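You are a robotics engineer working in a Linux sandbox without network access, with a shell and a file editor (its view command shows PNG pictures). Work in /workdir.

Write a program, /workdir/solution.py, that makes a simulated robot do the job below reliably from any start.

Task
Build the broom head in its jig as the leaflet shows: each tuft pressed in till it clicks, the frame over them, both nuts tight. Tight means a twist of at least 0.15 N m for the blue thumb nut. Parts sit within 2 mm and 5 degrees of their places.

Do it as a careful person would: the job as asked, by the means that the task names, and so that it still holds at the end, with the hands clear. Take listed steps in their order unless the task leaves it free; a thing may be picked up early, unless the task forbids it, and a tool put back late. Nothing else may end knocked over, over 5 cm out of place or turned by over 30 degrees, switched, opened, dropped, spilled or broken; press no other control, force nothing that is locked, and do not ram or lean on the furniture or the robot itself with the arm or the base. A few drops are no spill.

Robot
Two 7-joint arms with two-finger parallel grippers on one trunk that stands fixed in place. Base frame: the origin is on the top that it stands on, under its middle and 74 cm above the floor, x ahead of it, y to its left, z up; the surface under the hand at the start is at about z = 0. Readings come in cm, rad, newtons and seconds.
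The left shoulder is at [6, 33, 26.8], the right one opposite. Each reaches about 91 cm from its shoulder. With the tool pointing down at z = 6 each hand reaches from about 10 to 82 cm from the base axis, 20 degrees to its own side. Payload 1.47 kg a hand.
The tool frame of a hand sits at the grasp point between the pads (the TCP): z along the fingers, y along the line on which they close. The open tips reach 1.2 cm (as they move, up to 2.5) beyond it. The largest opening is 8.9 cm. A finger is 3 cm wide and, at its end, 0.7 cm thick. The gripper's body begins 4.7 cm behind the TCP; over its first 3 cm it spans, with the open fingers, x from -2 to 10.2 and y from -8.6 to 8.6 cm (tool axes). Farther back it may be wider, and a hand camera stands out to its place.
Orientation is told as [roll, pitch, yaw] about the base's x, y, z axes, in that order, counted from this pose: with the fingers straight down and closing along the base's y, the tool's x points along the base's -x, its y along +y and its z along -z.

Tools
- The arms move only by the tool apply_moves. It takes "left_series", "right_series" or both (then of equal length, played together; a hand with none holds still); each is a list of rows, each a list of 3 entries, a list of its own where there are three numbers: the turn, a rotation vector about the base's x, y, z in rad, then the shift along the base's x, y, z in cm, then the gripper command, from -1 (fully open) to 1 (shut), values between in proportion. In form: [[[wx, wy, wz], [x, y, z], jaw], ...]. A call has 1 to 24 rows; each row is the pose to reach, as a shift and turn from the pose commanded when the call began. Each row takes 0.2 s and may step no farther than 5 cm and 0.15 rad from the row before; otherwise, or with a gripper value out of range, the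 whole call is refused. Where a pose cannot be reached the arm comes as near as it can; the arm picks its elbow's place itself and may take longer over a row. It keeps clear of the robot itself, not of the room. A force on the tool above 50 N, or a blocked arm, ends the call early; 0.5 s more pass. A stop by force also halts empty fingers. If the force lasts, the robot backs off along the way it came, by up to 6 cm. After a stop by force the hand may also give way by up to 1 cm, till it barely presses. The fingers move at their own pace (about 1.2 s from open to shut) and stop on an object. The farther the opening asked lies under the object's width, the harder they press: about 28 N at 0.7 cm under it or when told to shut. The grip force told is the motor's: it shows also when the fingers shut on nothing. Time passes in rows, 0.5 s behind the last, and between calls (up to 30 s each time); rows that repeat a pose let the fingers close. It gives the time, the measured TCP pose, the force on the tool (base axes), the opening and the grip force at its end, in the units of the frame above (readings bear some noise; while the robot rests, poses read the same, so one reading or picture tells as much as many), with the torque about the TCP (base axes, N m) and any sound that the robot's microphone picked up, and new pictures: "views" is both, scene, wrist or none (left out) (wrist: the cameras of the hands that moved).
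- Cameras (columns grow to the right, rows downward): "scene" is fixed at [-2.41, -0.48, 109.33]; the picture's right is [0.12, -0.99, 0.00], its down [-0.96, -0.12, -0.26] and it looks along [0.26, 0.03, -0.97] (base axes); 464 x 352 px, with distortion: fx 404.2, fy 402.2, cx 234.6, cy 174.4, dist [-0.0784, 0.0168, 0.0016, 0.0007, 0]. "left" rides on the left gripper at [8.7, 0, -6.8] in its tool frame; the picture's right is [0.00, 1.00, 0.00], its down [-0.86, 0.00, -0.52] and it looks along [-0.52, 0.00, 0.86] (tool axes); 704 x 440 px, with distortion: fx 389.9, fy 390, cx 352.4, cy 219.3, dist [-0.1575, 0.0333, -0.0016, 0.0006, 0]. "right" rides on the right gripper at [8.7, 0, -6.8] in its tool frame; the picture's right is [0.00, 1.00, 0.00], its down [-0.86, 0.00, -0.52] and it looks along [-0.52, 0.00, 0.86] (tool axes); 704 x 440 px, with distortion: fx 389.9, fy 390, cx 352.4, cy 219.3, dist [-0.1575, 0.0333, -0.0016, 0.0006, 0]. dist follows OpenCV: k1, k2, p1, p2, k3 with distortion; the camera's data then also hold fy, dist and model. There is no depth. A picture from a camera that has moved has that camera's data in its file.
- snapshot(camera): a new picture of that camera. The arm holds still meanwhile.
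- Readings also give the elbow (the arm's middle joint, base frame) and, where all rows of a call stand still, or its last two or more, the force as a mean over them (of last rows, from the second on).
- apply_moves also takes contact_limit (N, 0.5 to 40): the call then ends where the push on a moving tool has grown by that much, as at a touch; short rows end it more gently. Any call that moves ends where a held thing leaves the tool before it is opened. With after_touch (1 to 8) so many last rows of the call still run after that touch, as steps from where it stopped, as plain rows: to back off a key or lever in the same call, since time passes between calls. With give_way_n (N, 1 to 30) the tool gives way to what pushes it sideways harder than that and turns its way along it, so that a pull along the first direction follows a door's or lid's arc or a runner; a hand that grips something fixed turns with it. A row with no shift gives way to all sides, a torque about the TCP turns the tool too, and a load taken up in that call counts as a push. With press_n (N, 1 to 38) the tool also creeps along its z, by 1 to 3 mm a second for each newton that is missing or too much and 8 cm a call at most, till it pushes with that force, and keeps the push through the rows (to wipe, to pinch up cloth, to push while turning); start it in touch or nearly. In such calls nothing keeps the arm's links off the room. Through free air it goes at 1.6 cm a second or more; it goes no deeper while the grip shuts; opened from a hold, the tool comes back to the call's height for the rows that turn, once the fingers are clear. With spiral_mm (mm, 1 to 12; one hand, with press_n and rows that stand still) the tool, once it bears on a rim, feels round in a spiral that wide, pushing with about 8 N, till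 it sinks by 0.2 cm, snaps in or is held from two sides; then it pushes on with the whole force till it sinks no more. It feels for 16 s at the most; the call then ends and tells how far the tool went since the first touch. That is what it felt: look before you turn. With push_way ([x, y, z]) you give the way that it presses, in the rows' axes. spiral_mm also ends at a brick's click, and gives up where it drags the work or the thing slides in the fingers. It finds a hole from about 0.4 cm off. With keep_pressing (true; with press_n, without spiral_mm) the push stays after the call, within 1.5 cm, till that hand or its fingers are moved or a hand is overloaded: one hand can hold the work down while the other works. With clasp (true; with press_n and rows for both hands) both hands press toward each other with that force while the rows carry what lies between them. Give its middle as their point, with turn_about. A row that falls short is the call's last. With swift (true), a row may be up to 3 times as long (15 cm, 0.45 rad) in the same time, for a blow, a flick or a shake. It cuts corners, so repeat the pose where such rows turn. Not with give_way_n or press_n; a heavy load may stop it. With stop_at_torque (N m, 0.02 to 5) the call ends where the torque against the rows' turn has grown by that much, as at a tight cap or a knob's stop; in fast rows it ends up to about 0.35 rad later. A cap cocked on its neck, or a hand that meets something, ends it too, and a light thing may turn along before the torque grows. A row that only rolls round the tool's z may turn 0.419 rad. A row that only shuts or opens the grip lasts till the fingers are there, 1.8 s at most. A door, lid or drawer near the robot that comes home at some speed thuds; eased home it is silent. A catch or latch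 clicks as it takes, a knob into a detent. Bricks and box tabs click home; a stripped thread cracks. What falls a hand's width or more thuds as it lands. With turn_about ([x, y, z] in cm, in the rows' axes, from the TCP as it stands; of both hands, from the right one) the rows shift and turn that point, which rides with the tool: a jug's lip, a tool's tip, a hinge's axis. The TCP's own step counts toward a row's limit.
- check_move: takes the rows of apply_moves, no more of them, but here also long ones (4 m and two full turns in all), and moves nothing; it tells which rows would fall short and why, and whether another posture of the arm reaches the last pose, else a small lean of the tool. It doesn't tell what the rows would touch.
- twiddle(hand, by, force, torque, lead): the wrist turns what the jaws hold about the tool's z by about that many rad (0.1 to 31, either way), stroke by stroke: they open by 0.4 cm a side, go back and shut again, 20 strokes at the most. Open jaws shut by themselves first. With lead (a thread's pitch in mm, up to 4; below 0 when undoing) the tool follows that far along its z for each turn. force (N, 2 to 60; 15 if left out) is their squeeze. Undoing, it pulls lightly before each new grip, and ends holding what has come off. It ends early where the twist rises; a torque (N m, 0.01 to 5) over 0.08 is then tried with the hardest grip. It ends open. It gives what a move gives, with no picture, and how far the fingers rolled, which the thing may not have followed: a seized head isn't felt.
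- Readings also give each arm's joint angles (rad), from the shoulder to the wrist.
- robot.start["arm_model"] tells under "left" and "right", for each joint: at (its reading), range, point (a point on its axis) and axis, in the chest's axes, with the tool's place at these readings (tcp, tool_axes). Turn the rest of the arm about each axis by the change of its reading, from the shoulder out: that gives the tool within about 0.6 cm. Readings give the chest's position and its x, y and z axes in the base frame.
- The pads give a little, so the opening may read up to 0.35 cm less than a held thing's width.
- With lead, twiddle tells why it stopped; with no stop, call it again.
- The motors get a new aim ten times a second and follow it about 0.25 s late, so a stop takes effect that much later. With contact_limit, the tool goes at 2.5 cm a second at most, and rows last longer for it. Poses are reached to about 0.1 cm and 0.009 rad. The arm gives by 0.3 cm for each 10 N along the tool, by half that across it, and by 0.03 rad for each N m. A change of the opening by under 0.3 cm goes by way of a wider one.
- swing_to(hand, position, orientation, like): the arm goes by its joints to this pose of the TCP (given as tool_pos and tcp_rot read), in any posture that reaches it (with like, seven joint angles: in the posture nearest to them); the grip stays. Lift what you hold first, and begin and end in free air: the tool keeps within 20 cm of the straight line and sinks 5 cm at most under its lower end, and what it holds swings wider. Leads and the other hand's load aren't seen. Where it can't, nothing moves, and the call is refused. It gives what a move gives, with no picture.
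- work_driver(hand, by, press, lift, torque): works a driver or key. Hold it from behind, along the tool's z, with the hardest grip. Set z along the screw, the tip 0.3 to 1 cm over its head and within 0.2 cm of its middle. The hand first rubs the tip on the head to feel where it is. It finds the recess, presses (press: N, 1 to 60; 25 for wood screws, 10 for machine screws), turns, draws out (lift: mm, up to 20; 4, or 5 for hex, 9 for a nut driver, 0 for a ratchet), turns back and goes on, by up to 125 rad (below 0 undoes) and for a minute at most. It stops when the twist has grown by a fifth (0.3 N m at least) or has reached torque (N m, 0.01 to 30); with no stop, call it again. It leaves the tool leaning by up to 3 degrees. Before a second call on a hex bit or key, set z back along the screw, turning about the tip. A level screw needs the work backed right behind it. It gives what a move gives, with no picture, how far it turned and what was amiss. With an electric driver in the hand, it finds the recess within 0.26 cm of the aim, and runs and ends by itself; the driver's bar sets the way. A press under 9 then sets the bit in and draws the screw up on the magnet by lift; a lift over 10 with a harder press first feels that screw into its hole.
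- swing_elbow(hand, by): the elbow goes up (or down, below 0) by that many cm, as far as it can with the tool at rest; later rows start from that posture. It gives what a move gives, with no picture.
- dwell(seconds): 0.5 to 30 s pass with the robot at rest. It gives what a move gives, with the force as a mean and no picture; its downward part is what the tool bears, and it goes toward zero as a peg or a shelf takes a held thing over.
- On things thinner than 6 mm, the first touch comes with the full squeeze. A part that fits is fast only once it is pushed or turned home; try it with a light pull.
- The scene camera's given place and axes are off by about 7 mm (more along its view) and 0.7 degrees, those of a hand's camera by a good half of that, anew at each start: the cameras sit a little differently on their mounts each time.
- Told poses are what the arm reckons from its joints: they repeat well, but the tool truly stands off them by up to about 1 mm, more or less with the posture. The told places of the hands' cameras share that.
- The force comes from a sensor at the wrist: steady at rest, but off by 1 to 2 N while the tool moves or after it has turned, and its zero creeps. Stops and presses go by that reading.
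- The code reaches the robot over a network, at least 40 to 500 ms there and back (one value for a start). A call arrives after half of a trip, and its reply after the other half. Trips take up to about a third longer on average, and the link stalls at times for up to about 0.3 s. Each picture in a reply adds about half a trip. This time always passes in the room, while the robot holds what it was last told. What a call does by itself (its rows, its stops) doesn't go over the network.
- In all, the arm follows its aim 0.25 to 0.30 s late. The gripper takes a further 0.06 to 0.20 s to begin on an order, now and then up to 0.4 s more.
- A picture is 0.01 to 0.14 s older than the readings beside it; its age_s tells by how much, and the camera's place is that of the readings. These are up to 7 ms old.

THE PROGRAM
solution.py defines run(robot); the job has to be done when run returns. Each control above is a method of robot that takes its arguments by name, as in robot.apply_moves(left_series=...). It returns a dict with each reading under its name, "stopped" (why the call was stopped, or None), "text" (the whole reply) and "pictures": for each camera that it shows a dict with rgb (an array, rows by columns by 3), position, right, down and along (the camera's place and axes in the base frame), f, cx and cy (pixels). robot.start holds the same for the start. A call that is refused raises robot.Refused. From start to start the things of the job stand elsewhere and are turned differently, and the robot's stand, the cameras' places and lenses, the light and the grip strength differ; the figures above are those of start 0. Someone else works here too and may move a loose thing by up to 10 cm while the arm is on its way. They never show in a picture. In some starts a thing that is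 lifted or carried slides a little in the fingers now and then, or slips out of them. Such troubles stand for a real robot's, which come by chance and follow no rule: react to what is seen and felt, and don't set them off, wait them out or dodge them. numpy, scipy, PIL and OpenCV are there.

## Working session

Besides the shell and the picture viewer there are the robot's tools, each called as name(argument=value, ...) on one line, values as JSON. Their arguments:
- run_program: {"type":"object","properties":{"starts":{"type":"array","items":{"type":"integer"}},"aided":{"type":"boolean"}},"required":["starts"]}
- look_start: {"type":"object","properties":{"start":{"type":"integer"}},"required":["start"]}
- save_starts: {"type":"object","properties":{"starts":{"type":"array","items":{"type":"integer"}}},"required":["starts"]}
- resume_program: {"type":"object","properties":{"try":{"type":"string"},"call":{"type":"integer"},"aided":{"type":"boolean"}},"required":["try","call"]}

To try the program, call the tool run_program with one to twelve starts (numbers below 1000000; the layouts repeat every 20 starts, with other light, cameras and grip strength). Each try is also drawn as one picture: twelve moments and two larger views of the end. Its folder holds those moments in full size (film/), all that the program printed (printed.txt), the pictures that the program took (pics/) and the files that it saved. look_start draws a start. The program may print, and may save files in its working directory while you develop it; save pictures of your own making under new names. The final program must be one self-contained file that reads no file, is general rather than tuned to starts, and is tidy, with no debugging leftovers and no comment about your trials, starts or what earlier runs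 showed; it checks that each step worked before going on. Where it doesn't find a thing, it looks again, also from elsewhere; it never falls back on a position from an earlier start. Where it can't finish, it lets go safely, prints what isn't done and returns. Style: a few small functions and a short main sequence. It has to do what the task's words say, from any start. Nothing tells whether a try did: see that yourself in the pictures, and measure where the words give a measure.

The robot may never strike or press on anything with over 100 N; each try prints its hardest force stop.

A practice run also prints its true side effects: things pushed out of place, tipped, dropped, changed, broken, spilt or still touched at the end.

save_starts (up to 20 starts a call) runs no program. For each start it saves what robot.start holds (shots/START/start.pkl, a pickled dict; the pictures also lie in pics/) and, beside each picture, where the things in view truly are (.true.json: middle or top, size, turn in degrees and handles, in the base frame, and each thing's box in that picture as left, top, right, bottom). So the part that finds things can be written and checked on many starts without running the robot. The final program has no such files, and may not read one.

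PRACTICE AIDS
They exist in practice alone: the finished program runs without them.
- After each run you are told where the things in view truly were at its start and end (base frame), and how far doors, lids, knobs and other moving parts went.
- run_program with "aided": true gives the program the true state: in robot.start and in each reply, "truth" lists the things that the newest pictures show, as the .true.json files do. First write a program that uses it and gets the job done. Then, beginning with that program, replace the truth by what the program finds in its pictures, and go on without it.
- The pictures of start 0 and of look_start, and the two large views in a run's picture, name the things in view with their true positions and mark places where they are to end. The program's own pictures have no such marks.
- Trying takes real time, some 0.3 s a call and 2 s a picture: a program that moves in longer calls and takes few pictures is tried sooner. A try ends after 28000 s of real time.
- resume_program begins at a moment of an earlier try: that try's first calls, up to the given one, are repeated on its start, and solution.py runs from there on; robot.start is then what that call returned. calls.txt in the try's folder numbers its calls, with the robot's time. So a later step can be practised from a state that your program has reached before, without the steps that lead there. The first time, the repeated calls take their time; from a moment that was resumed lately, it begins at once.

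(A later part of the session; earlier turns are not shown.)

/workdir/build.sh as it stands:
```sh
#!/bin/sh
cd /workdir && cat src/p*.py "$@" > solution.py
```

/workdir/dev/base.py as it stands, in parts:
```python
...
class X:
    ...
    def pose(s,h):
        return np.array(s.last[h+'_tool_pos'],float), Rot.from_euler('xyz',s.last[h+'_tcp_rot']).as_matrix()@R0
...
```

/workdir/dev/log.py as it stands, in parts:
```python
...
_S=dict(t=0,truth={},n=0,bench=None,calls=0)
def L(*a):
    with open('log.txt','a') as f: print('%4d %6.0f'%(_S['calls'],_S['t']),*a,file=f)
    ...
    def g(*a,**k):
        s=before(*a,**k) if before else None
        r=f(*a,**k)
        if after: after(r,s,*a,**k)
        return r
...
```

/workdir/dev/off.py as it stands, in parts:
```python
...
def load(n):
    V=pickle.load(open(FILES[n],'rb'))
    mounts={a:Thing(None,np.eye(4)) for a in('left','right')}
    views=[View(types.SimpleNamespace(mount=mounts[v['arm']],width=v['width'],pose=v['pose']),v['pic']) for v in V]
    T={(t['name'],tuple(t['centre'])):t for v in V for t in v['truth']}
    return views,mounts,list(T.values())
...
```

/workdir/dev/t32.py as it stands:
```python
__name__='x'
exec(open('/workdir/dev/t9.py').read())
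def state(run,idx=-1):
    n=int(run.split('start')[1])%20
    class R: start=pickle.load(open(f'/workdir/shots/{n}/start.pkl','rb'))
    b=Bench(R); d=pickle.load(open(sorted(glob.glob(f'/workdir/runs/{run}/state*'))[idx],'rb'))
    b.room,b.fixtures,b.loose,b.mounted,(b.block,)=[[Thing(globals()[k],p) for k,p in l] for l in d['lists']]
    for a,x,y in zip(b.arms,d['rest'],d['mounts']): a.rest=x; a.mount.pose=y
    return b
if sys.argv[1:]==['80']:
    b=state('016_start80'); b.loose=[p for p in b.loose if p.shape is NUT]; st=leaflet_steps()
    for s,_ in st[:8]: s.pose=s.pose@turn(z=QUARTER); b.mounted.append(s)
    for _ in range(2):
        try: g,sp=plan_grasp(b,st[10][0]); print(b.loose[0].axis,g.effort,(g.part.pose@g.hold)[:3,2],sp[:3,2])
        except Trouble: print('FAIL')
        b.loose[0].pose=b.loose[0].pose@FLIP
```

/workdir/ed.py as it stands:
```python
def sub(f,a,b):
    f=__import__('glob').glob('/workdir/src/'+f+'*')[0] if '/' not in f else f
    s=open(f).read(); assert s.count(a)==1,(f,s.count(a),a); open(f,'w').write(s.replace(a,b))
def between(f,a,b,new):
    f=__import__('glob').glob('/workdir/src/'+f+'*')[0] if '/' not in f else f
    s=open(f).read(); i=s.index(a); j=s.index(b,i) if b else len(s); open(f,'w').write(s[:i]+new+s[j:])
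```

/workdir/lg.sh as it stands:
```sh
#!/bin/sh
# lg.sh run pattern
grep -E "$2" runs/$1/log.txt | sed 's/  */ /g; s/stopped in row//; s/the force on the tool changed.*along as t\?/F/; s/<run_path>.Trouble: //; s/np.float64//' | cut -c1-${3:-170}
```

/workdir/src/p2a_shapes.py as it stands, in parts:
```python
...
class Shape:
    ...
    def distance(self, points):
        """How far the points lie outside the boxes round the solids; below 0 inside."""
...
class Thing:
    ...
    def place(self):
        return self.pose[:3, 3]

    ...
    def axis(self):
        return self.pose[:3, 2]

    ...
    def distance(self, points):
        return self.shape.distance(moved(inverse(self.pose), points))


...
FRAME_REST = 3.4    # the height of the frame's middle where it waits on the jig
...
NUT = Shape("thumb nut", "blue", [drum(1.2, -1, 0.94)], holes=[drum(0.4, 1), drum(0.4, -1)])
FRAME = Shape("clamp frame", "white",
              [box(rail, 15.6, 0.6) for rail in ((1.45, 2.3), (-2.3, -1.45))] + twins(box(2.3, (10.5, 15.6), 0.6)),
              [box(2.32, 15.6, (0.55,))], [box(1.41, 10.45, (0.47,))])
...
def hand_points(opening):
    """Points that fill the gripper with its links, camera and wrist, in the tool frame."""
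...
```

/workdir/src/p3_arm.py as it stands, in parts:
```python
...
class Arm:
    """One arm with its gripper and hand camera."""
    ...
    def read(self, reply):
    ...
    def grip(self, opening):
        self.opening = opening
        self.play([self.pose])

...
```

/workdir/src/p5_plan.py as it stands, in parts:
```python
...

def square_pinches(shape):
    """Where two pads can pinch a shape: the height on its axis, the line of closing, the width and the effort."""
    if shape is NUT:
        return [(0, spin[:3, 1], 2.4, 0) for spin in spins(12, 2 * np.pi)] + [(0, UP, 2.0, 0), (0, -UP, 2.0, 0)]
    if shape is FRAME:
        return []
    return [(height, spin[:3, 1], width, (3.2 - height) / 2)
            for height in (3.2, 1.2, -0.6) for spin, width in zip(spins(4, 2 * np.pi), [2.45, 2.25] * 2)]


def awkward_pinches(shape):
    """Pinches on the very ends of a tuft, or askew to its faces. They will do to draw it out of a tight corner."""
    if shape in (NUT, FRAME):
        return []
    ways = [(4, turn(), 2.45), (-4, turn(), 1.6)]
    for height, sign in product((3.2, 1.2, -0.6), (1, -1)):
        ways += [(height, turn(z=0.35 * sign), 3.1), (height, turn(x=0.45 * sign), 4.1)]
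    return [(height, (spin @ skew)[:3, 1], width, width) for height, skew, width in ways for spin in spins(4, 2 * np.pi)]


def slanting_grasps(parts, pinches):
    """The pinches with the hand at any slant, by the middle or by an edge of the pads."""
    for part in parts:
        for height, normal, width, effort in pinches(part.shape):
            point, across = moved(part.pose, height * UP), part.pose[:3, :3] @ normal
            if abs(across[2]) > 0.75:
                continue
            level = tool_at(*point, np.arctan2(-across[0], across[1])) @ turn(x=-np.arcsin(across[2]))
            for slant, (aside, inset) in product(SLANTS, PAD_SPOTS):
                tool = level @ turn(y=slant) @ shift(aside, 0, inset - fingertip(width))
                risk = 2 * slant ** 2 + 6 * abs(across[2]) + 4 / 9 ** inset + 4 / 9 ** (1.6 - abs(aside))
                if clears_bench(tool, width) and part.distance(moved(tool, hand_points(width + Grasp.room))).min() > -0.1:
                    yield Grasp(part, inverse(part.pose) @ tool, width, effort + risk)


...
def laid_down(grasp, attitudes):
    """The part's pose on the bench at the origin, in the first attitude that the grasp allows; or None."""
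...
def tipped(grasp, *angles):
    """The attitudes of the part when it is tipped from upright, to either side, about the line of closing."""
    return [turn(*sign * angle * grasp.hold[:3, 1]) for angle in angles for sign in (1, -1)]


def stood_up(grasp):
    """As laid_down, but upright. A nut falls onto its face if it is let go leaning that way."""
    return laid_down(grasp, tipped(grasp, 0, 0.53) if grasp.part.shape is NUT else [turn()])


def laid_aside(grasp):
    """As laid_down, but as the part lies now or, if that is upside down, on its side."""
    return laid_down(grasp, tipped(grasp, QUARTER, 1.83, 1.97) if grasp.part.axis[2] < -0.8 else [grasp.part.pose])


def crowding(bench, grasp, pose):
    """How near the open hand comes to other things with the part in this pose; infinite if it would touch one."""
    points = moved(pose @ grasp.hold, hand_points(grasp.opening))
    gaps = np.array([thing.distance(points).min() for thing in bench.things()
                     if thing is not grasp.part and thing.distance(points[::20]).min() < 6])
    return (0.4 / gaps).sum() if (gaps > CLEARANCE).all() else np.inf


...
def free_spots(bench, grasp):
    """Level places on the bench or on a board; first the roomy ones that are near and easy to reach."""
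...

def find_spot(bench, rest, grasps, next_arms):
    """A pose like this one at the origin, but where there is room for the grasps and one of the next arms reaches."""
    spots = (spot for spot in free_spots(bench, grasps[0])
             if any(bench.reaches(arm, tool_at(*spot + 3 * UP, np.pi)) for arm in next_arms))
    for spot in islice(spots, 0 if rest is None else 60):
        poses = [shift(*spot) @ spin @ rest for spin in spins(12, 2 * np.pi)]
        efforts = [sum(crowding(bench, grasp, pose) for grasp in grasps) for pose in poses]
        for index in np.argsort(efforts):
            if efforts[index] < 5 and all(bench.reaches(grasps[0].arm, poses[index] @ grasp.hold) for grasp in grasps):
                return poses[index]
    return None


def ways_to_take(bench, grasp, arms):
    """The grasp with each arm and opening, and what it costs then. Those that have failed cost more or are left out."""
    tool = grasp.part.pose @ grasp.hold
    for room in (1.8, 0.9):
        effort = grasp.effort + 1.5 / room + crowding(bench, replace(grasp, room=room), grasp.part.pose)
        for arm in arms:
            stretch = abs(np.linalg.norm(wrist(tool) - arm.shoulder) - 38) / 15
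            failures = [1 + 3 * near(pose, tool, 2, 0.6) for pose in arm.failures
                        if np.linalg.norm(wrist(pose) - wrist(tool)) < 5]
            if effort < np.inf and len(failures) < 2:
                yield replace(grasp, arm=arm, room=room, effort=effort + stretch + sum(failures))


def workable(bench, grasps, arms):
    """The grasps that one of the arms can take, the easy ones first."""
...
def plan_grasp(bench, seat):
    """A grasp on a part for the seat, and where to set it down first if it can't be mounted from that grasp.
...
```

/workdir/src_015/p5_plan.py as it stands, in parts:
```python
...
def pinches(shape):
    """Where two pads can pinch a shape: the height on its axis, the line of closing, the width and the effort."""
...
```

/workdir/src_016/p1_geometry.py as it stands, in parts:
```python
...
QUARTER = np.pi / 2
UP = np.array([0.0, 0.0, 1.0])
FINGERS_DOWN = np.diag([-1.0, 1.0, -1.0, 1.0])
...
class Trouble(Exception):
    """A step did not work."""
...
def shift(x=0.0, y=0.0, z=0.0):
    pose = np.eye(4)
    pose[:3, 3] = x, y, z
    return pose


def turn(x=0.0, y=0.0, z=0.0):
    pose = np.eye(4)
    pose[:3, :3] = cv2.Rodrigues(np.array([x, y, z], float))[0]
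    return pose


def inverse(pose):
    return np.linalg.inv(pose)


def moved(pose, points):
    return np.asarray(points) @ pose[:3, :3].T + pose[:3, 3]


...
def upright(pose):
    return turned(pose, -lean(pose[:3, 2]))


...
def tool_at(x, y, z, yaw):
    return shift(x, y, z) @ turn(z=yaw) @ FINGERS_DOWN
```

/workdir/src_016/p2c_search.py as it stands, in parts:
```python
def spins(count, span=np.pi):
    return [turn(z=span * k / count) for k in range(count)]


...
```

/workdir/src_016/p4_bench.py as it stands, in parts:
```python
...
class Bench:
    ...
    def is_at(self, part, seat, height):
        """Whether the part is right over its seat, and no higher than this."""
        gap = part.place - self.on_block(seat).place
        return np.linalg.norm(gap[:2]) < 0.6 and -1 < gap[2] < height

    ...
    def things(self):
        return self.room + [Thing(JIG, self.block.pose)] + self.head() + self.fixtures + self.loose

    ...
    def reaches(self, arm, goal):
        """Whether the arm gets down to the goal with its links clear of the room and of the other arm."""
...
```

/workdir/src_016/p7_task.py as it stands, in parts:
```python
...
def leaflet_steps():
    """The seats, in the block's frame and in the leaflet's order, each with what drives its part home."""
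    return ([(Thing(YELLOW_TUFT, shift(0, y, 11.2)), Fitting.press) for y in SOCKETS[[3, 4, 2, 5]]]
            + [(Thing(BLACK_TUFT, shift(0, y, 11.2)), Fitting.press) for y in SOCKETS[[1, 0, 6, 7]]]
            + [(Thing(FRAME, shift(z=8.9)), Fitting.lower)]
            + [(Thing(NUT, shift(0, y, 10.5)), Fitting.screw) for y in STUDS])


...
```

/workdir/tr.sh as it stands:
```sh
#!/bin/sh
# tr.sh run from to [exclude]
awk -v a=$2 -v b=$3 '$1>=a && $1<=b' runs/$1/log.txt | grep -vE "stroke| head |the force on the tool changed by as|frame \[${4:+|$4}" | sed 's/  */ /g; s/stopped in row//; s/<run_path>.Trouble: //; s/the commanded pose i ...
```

```bash
cd /workdir; ./tr.sh 019_start95 0 500 "thumb nut \[|black|SURVEY" 135; ./lg.sh 016_start85 "^1[01].*(at_seat|->)"; for s in 81 85 87 94 96 97 99; do echo -n "$s: "; grep -B12 -E "\-> True" runs/016_start$s/log.txt | grep stroke | awk '$4>0.15{printf "%s ",$4}'; grep -E "at_seat" runs/016_start$s/log.txt | sed 's/.*at_seat//; s/err.*//; s/  */ /g' | tr '\n' ' '; echo; done
```

```text
 66 662 * yellow tuft [ 44.09 -10.97 2.8 ] err [-0.11 0.13 -0.1 ] tilt 86/86 dyaw 22
 66 662 MOUNT 3 yellow tuft [ 0. 3.9 11.2]
 66 662 take right yellow tuft [ 44.09 -10.97 2.8 ] tilt 86 tool 19 effort 15.2 room 0.9
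 78 715 taken v17 [0.68] w 2.21 err [-0.26 0.15 -0.08] tilt 85/86 dyaw 26
 78 715 set_down [ 43.9 -48.94 1.74]
 83 724 hold v18 0.36 0.36 1 d [ 0.06 -0.22 -0.03] [ 0. -0.3 -0. ] err [-0.18 -0.06 -0.15] tilt 86/86 dyaw 25
 87 733 touch (3.5, 3) z 3.73>1.11 xy [0.05 0.03] F [0.2 0.1 0.8] err [-0.17 -0.12 -0.29] tilt 91/86 dyaw -8
 158 824 * yellow tuft [ 43.88 -48.92 1.16] err [-0.02 -0.02 -0.04] tilt 90/90 dyaw 0
 158 824 take right yellow tuft [ 43.88 -48.92 1.16] tilt 90 tool 30 effort 5.5 room 1.8
 169 874 taken v35 [0.78] w 2.48 err [-0.06 -0.06 -0.05] tilt 90/90 dyaw -43
 169 874 set_down [ 43.87 -48.93 4.3 ]
 174 883 hold v36 0.72 0.72 1 d [ 0.01 -0.12 0.02] [ 0. 0.3 -0.1] err [0.14 0.13 0.28] tilt 1/1 dyaw -1
 178 891 touch (3.5, 3) z 6.39>4.56 xy [ 0.03 -0.06] F [ 0. -0.1 1.3] err [0.14 0.05 0.26] tilt 1/0 dyaw -0
 249 984 * yellow tuft [ 43.66 -48.95 4.3 ] err [ 0.06 0.05 -0. ] tilt 0/0 dyaw 0
 249 984 take right yellow tuft [ 43.66 -48.95 4.3 ] tilt 0 tool 0 effort 1.1 room 1.8
 260 1023 taken v53 [0.81] w 2.43 err [0.01 0.09 0. ] tilt 0/0 dyaw -0
 268 1033 hold v54 0.16 0.63 2 d [ 0.12 -0.12 -1.12] [ 0. 0.6 -0.1] err [-0.15 0.09 0.21] tilt 0/0 dyaw 0
 272 1040 touch (1.9, 7) z 12.63>12.32 xy [0.06 0.07] F [ 0.1 -0.2 0.4] err [-0.2 0.09 0.22] tilt 0/0 dyaw 0
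 278 1046 hold v55 0.59 0.62 1 d [-0.05 0.01 -0.03] [-0. -0.2 0. ] err [-0.16 0.03 0.1 ] tilt 0/0 dyaw 0
 282 1054 touch (1.9, 7) z 12.61>11.25 xy [0. 0.02] F [-0.2 -0.1 0.7] err [-0.19 0.03 0.05] tilt 0/0 dyaw 0
 283 1056 touch (np.float64(1.0463512266948953), 10) z 11.25>11.25 xy [-0. 0.] F [-0.6 -0.2 0.9] err [-0.19 0.04 0.05] tilt 0/0 dyaw 0
 285 1059 -> True err [-0.17 0.07 0. ] tilt 0/0 dyaw 0 tw [0.03, -0.01]
1166 1744 at_seat [0.21 0.17 0.06] 0.76 err [-0.06 0.06 0.06] tilt 0/0 dyaw -29
1166 1744 -> True err [-0.26 -0.11 0. ] tilt 0/0 dyaw -30 tw [0.0, -0.02]
81: 0.30 0.30  [-0.1 -0.1 0.03] 0.91   [ 0.11 0.04 -0.02] 0.86   [ 0.05 0. -0.09] 0.83  
85: 0.31 0.41  [ 0.06 -0.16 0.01] 0.93   [0.08 0.08 0. ] 0.81   [0.21 0.17 0.06] 0.76  
87: 0.35 0.35  [-0.08 -0.16 -0.02] 0.87   [ 0. 0.02 -0.05] 0.77   [0.12 0.16 0.01] 0.77  
94: 0.32 0.29  [ 0.08 -0.03 -0.02] 0.95   [-0.06 0.03 -0.06] 0.82   [-0.03 0.03 -0.05] 0.78  
96: 0.32 0.32  [ 0.05 -0.05 -0.01] 0.87   [ 0.03 -0.01 -0.07] 0.84   [ 0.05 -0.05 -0.01] 0.8  
97: 0.33 0.31  [-0. 0.01 0.01] 0.9   [-0.01 0.03 -0.02] 0.85   [0.19 0.13 0.15] 0.72  
99: 0.31 0.16 0.16 0.16 0.16 0.16 0.21 0.36  [ 0.02 -0.04 -0. ] 0.94   [-0.03 0.06 -0.04] 0.74   [-0.02 0.06 -0.06] 0.82  
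```

```bash
cd /workdir; cat > dev/t34.py <<'E'
import glob,pickle,numpy as np,sys
np.set_printoptions(suppress=True,precision=2)
for d in sorted(glob.glob('/workdir/runs/01[56]_*')):
    if 'is built' not in open(d+'/printed.txt').read(): continue
    V=sorted(glob.glob(d+'/v*.pkl')); get=lambda f,k:[t for t in pickle.load(open(f,'rb'))['truth'] or [] if k in t['name']]
    first=lambda fs,k:next((x[0] for x in (get(f,k) for f in fs) if x),None)
    b0=first(V[:5],'block'); b1=first(V[::-1][:4],'block'); fr=first(V[::-1][:4],'frame')
    print(d[-11:],'block moved',b1 and np.subtract(b1['centre'],b0['centre']),b1 and b1['yaw'],'frame-block0',np.subtract(fr['centre'],b0['centre']),fr['yaw'])
E
python3 dev/t34.py
```

```text
015_start62 block moved [0. 0. 0.] -90.0 frame-block0 [-0.1  0.1  2.2] -90.0
015_start63 block moved [0.1 0.  0. ] -90.0 frame-block0 [0.2 0.  2.2] -90.0
015_start64 block moved [ 0.  -0.1  0. ] -90.0 frame-block0 [-0.1 -0.1  2.2] -91.0
015_start66 block moved [0. 0. 0.] -90.0 frame-block0 [0.  0.  2.2] -91.0
015_start68 block moved [-0.1  0.   0. ] -90.0 frame-block0 [-0.1  0.   2.2] -91.0
015_start69 block moved [0. 0. 0.] -90.0 frame-block0 [-0.1  0.   2.2] -90.0
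015_start70 block moved [0. 0. 0.] -90.0 frame-block0 [0.1 0.  2.2] -91.0
015_start71 block moved [0. 0. 0.] -90.0 frame-block0 [0.  0.  2.2] -90.0
015_start72 block moved [-0.1  0.   0. ] -90.0 frame-block0 [-0.2 -0.1  2.2] -90.0
015_start73 block moved [-0.1  0.   0. ] -90.0 frame-block0 [-0.2  0.   2.2] -90.0
015_start78 block moved [0. 0. 0.] -90.0 frame-block0 [-0.1  0.1  2.2] -90.0
016_start81 block moved [0.  0.1 0. ] -90.0 frame-block0 [-0.1  0.   2.2] -90.0
016_start82 block moved [0.1 0.1 0. ] -90.0 frame-block0 [0.2 0.1 2.2] -90.0
016_start85 block moved [-0.1  0.   0. ] -91.0 frame-block0 [-0.1 -0.1  2.2] -91.0
016_start87 block moved [0. 0. 0.] -90.0 frame-block0 [ 0.  -0.1  2.2] -90.0
016_start92 block moved [0.1 0.  0. ] -90.0 frame-block0 [0.2 0.  2.2] -90.0
016_start93 block moved [-0.1  0.   0. ] -90.0 frame-block0 [-0.2  0.   2.2] -90.0
016_start94 block moved [ 0.  -0.1  0. ] -90.0 frame-block0 [ 0.  -0.1  2.2] -90.0
016_start96 block moved [0. 0. 0.] -90.0 frame-block0 [0.  0.  2.2] -90.0
016_start97 block moved [0. 0. 0.] -90.0 frame-block0 [ 0.  -0.1  2.2] -90.0
016_start99 block moved [0.1 0.  0. ] -90.0 frame-block0 [ 0.1 -0.1  2.2] -90.0
```

```bash
cd /workdir; python3 - <<'E'
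from ed import *
between('p5','def square_pinches(shape):','def slanting_grasps','''def square_pinches(shape):
    """Where two pads can pinch a shape: the point between them, the line of closing, the width and the effort."""
    if shape is NUT:
        return [(0 * UP, spin[:3, 1], 2.4, 0) for spin in spins(12, 2 * np.pi)] + [(0 * UP, end, 2.0, 0) for end in (UP, -UP)]
    if shape is FRAME:
        ways = [(0, AHEAD, 4.6), (1.9, AHEAD, 0.9), (-1.9, AHEAD, 0.9), (1.9, UP, 1.2), (-1.9, UP, 1.2)]
        return [((x, y, 0), sign * normal, width, abs(y) / 3)
                for (x, normal, width), y, sign in product(ways, (0, 4, -4, 8, -8, 13, -13), (1, -1))]
    return [(height * UP, spin[:3, 1], width, (3.2 - height) / 2)
            for height in (3.2, 1.2, -0.6) for spin, width in zip(spins(4, 2 * np.pi), [2.45, 2.25] * 2)]


def awkward_pinches(shape):
    """Pinches on the very ends of a tuft, or askew to its faces. They will do to draw it out of a tight corner."""
    if shape in (NUT, FRAME):
        return []
    ways = [(4, turn(), 2.45), (-4, turn(), 1.6)]
    for height, sign in product((3.2, 1.2, -0.6), (1, -1)):
        ways += [(height, turn(z=0.35 * sign), 3.1), (height, turn(x=0.45 * sign), 4.1)]
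    return [(height * UP, (spin @ skew)[:3, 1], width, width)
            for height, skew, width in ways for spin in spins(4, 2 * np.pi)]


''')
sub('p5','for height, normal, width, effort in pinches(part.shape):','for middle, normal, width, effort in pinches(part.shape):')
sub('p5','moved(part.pose, height * UP), part','moved(part.pose, middle), part')
sub('p1','UP = np.array([0.0, 0.0, 1.0])','AHEAD, UP = np.array([1.0, 0.0, 0.0]), np.array([0.0, 0.0, 1.0])')
between('p5','def stood_up(','def crowding(','''def stood_up(grasp):
    """As laid_down, but upright. A nut or the frame falls onto its face if it is let go leaning that way."""
    if grasp.part.shape is FRAME:
        return laid_down(grasp, [turn(y=roll) for roll in (0, 1, -1)])
    return laid_down(grasp, tipped(grasp, 0, 0.53) if grasp.part.shape is NUT else [turn()])


def laid_aside(grasp):
    """As laid_down, but as a small part lies now or, if that is upside down, on its side."""
    if grasp.part.shape is FRAME:
        return None
    return laid_down(grasp, tipped(grasp, QUARTER, 1.83, 1.97) if grasp.part.axis[2] < -0.8 else [grasp.part.pose])


''')
between('p5','def find_spot(','def ways_to_take(','''def find_spot(bench, rest, grasps, next_arms):
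    """A pose like this one at the origin, but where there is room for the grasps and one of the next arms reaches."""
    if grasps[0].part.shape is FRAME:
        spots, ways = [moved(bench.block.pose, [-9.5, 0, FRAME_REST - 0.6])], 2
    else:
        spots, ways = free_spots(bench, grasps[0]), 12
    spots = (spot for spot in spots if any(bench.reaches(arm, tool_at(*spot + 3 * UP, np.pi)) for arm in next_arms))
    for spot in islice(spots, 0 if rest is None else 60):
        poses = [shift(*spot) @ spin @ rest for spin in spins(ways, 2 * np.pi)]
        efforts = [sum(crowding(bench, grasp, pose) for grasp in grasps) for pose in poses]
        for index in np.argsort(efforts):
            if efforts[index] < 5 and all(bench.reaches(grasps[0].arm, poses[index] @ grasp.hold) for grasp in grasps):
                return poses[index]
    return None


''')
E
cat > dev/t35.py <<'E'
exec(open('/workdir/dev/t32.py').read())
for run in sys.argv[1:]:
  b=state(run,8); f=[p for p in b.loose if p.shape is FRAME][0]; seat=leaflet_steps()[8][0]
  for P in (shift(-7,1,3.4),shift(-6,-3,3.4),shift(8.5,2,.6),shift(-17,0,.6),shift(-5,0,3.9)@turn(y=QUARTER),shift(-16,3,2.3)@turn(y=QUARTER),shift(5.9,0,2.2),shift(-12,2,3.4)@turn(z=.3)):
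    f.pose=b.block.pose@P; t0=time.time()
    try: g,sp=plan_grasp(b,seat); print(run,P[:3,3],g.arm.name,'w',g.width,'e%.1f'%g.effort,g.hold[:3,3],(f.pose@g.hold)[:3,2],sp is not None and sp[:3,2],end=' ')
    except Trouble: print(run,P[:3,3],'FAIL',end=' ')
    print('%.0fs'%(time.time()-t0),flush=True)
E
export OMP_NUM_THREADS=1 OPENBLAS_NUM_THREADS=1; (timeout 560 python3 -u dev/t35.py 016_start81 > /tmp/a.txt 2>&1 & timeout 560 python3 -u dev/t35.py 016_start94 > /tmp/b.txt 2>&1; wait); cat /tmp/a.txt /tmp/b.txt | sed 's/  */ /g'
```

```text
016_start81 [-7. 1. 3.4] FAIL 24s
016_start81 [-6. -3. 3.4] FAIL 23s
016_start81 [8.5 2. 0.6] left w 0.9 e12.3 [1.9 8. 2.1] [ 0. 0. -1.] [0. 0. 1.] 11s
016_start81 [-17. 0. 0.6] right w 0.9 e5.1 [-1.9 -0.5 2.1] [ 0. 0. -1.] [0. 0. 1.] 7s
016_start81 [-5. 0. 3.9] FAIL 119s
016_start81 [-16. 3. 2.3] FAIL 10s
016_start81 [5.9 0. 2.2] FAIL 165s
016_start81 [-12. 2. 3.4] left w 4.6 e2.2 [0. 0. 2.] [ 0. 0. -1.] False 0s
016_start94 [-7. 1. 3.4] FAIL 24s
016_start94 [-6. -3. 3.4] FAIL 24s
016_start94 [8.5 2. 0.6] FAIL 11s
016_start94 [-17. 0. 0.6] left w 0.9 e7.7 [-1.9 -0.14 2.45] [ 0. 0.26 -0.97] [0. 0. 1.] 10s
016_start94 [-5. 0. 3.9] FAIL 127s
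016_start94 [-16. 3. 2.3] FAIL 11s
016_start94 [5.9 0. 2.2] FAIL 153s
016_start94 [-12. 2. 3.4] FAIL 20s
```

```bash
cd /workdir; cat > dev/t36.py <<'E'
exec(open('/workdir/dev/t32.py').read())
import collections
for run,P in (('016_start81',shift(-7,1,3.4)),('016_start94',shift(-12,2,3.4)@turn(z=.3)),('016_start81',shift(-16,3,2.3)@turn(y=QUARTER))):
    b=state(run,8); f=[p for p in b.loose if p.shape is FRAME][0]; f.pose=b.block.pose@P
    G=list(slanting_grasps([f],square_pinches)); R=sorted([g for g in G if stood_up(g) is not None],key=lambda g:g.effort)
    C=[g for g in R if crowding(b,g,f.pose)<np.inf]; W=list(islice(workable(b,C,b.arms),8))
    print(run,len(b.mounted),len(G),len(R),len(C),len(W),[find_spot(b,stood_up(g),[g],b.arms) is not None for g in W])
    for g in (W or R)[:4]:
        pose=shift(*moved(b.block.pose,[-9.5,0,2.8]))@stood_up(g) if W else f.pose
        H=hand_points(g.opening); Q=moved(pose@g.hold,H)
        print('  ',g.width,g.hold[:3,3],[(x.shape.name[:6],float(round(x.distance(Q).min(),2)),H[x.distance(Q).argmin()]) for x in b.things() if x is not f and x.distance(Q).min()<.5][:3])
E
python3 dev/t36.py | sed 's/array//g; s/  */ /g' | cut -c1-250
```

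```text
016_start81 8 18176 8848 2721 8 [False, False, False, False, False, False, False, False]
 0.9 [-1.9 -0.23 1.78] [('jig', -0.95, ([ 1. , 6.8, -5.5])), ('broom ', -0.83, ([ 0. , 5.8, -8. ])), ('yellow', -0.88, ([ 0. , 1.16, -10. ]))]
 0.9 [-1.9 0. 1.8] [('jig', -0.89, ([ 0. , 6.8, -5.5])), ('broom ', -0.83, ([-3.2, 5.8, -8. ])), ('yellow', -0.37, ([-1.07, 3.48, -8. ]))]
 0.9 [-1.9 0. 1.8] [('jig', -0.89, ([ 0. , -6.8, -5.5])), ('broom ', -0.83, ([-3.2, -5.8, -8. ])), ('yellow', -0.37, ([ 1.07, -3.48, -8. ]))]
 0.9 [-1.9 -0.23 1.78] [('jig', -0.95, ([-1. , -6.8, -5.5])), ('broom ', -0.83, ([ 0. , -5.8, -8. ])), ('yellow', -0.88, ([ 0. , -1.16, -10. ]))]
016_start94 8 18188 8860 5949 8 [False, False, False, False, False, False, False, False]
 0.9 [-1.9 -0.36 1.35] [('jig', -0.57, ([ 1. , 6.8, -5.5])), ('broom ', -0.8, ([ 1. , 5.9, -8.5])), ('yellow', -0.65, ([ 2.2 , 1.16, -10. ]))]
 0.9 [-1.9 0.12 1.48] [('jig', -0.68, ([ 1. , 6.8, -5.5])), ('broom ', -0.84, ([ 1., 5., -7.])), ('yellow', -0.49, ([ 2.2 , -1.16, -12. ]))]
 0.9 [-1.9 -0.47 1.74] [('jig', -0.68, ([ 1. , 6.8, -5.5])), ('broom ', -0.84, ([ 0., 5., -7.])), ('yellow', -0.75, ([ 2.2 , 1.16, -10. ]))]
 0.9 [-1.9 -0.07 1.48] [('jig', -0.35, ([ 1. , 6.8, -5.5])), ('broom ', -0.83, ([ 2.2, 5.8, -8. ])), ('yellow', -0.93, ([ 3. , 0.87, -10.5 ]))]
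016_start81 8 9832 7840 7709 8 [False, False, False, False, False, False, False, False]
 1.2 [-2.69 -0.1 0. ] [('robot', -0.2, ([ -5., 5., -30.]))]
 1.2 [-2.69 -0.1 0. ] [('robot', -0.2, ([ 5., -5., -30.]))]
 1.2 [-3.25 -0.36 0. ] [('robot', -0.57, ([ -5., 5., -30.]))]
 1.2 [-3.25 -0.36 0. ] [('robot', -0.57, ([ 5., -5., -30.]))]
```

```bash
cd /workdir; python3 - <<'E'
from ed import *
sub('p5','''    if grasp.part.shape is FRAME:
        return laid_down(grasp, [turn(y=roll) for roll in (0, 1, -1)])
''','''    if grasp.part.shape is FRAME and grasp.part.axis[2] < 0.7:
        return laid_down(grasp, [turn(y=1.15), turn(y=-1.15)])
''')
sub('p5','(0, 4, -4, 8, -8, 13, -13)','(0, 7, -7, 13, -13)')
E
export OMP_NUM_THREADS=1 OPENBLAS_NUM_THREADS=1; (timeout 560 python3 -u dev/t35.py 016_start81 > /tmp/a.txt 2>&1 & timeout 560 python3 -u dev/t35.py 016_start94 > /tmp/b.txt 2>&1; wait); cat /tmp/a.txt /tmp/b.txt | sed 's/  */ /g'
```

```text
016_start81 [-7. 1. 3.4] left w 0.9 e5.7 [-1.9 0. 2.1] [ 0. 0. -1.] [0. 0. 1.] 16s
016_start81 [-6. -3. 3.4] left w 0.9 e11.3 [-1.9 -1. 2.1] [ 0. 0. -1.] [0. 0. 1.] 16s
016_start81 [8.5 2. 0.6] left w 0.9 e11.7 [1.9 7. 2.1] [ 0. 0. -1.] [0. 0. 1.] 8s
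016_start81 [-17. 0. 0.6] right w 0.9 e5.1 [-1.9 -0.5 2.1] [ 0. 0. -1.] [0. 0. 1.] 4s
016_start81 [-5. 0. 3.9] FAIL 85s
016_start81 [-16. 3. 2.3] right w 1.2 e2.0 [-2.69 -0.1 0. ] [-0. 0.13 -0.99] [0.91 0. 0.41] 8s
016_start81 [5.9 0. 2.2] FAIL 55s
016_start81 [-12. 2. 3.4] left w 4.6 e2.2 [0. 0. 2.] [ 0. 0. -1.] False 0s
016_start94 [-7. 1. 3.4] left w 0.9 e6.5 [-1.9 0.22 2.15] [ 0. 0.13 -0.99] [0. 0. 1.] 14s
016_start94 [-6. -3. 3.4] left w 0.9 e11.5 [-1.9 -6.78 2.15] [ 0. 0.13 -0.99] [0. 0. 1.] 13s
016_start94 [8.5 2. 0.6] FAIL 7s
016_start94 [-17. 0. 0.6] left w 0.9 e7.7 [-1.9 -0.14 2.45] [ 0. 0.26 -0.97] [0. 0. 1.] 5s
016_start94 [-5. 0. 3.9] FAIL 81s
016_start94 [-16. 3. 2.3] FAIL 9s
016_start94 [5.9 0. 2.2] FAIL 52s
016_start94 [-12. 2. 3.4] left w 0.9 e5.3 [-1.9 0.42 2.29] [-0.08 0.25 -0.97] [0. 0. 1.] 15s
```

```bash
cd /workdir; cat > dev/force.py <<'E'

# ---- dev: let a tuft and the frame fall once, to practise the recovery
_todo={7,8}
_swing=Arm.swing
def _sw(arm,goal,splits=2):
    b=_S['bench']; g=b.grasp
    if g and g.arm is arm and g.holds and len(b.mounted) in _todo and b.is_at(Thing(g.part.shape,goal@inverse(g.hold)),leaflet_steps()[len(b.mounted)][0],30):
        _todo.discard(len(b.mounted)); r=np.random.default_rng(int(abs(b.block.place[0])*1e5)); s=r.uniform(0,1) if g.part.shape is FRAME else r.uniform(.5,1)
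        at=goal.copy(); at[:3,3]=arm.pose[:3,3]*(1-s)+goal[:3,3]*s
        _swing(arm,at); L('FORCED DROP',g.part.shape.name,at[:3,3]-b.block.place); arm.grip(g.width+1); arm.grip(g.shut)
        raise Trouble('forced drop: the held thing left the tool')
    return _swing(arm,goal,splits)
Arm.swing=_sw
_mount=mount
def mount(b,seat,f): return seat.shape is not NUT and _mount(b,seat,f)
E
./build.sh dev/log.py dev/force.py; rm -rf src_020; cp -r src src_020; python3 -c "import solution"
```

```text
(no output)
```

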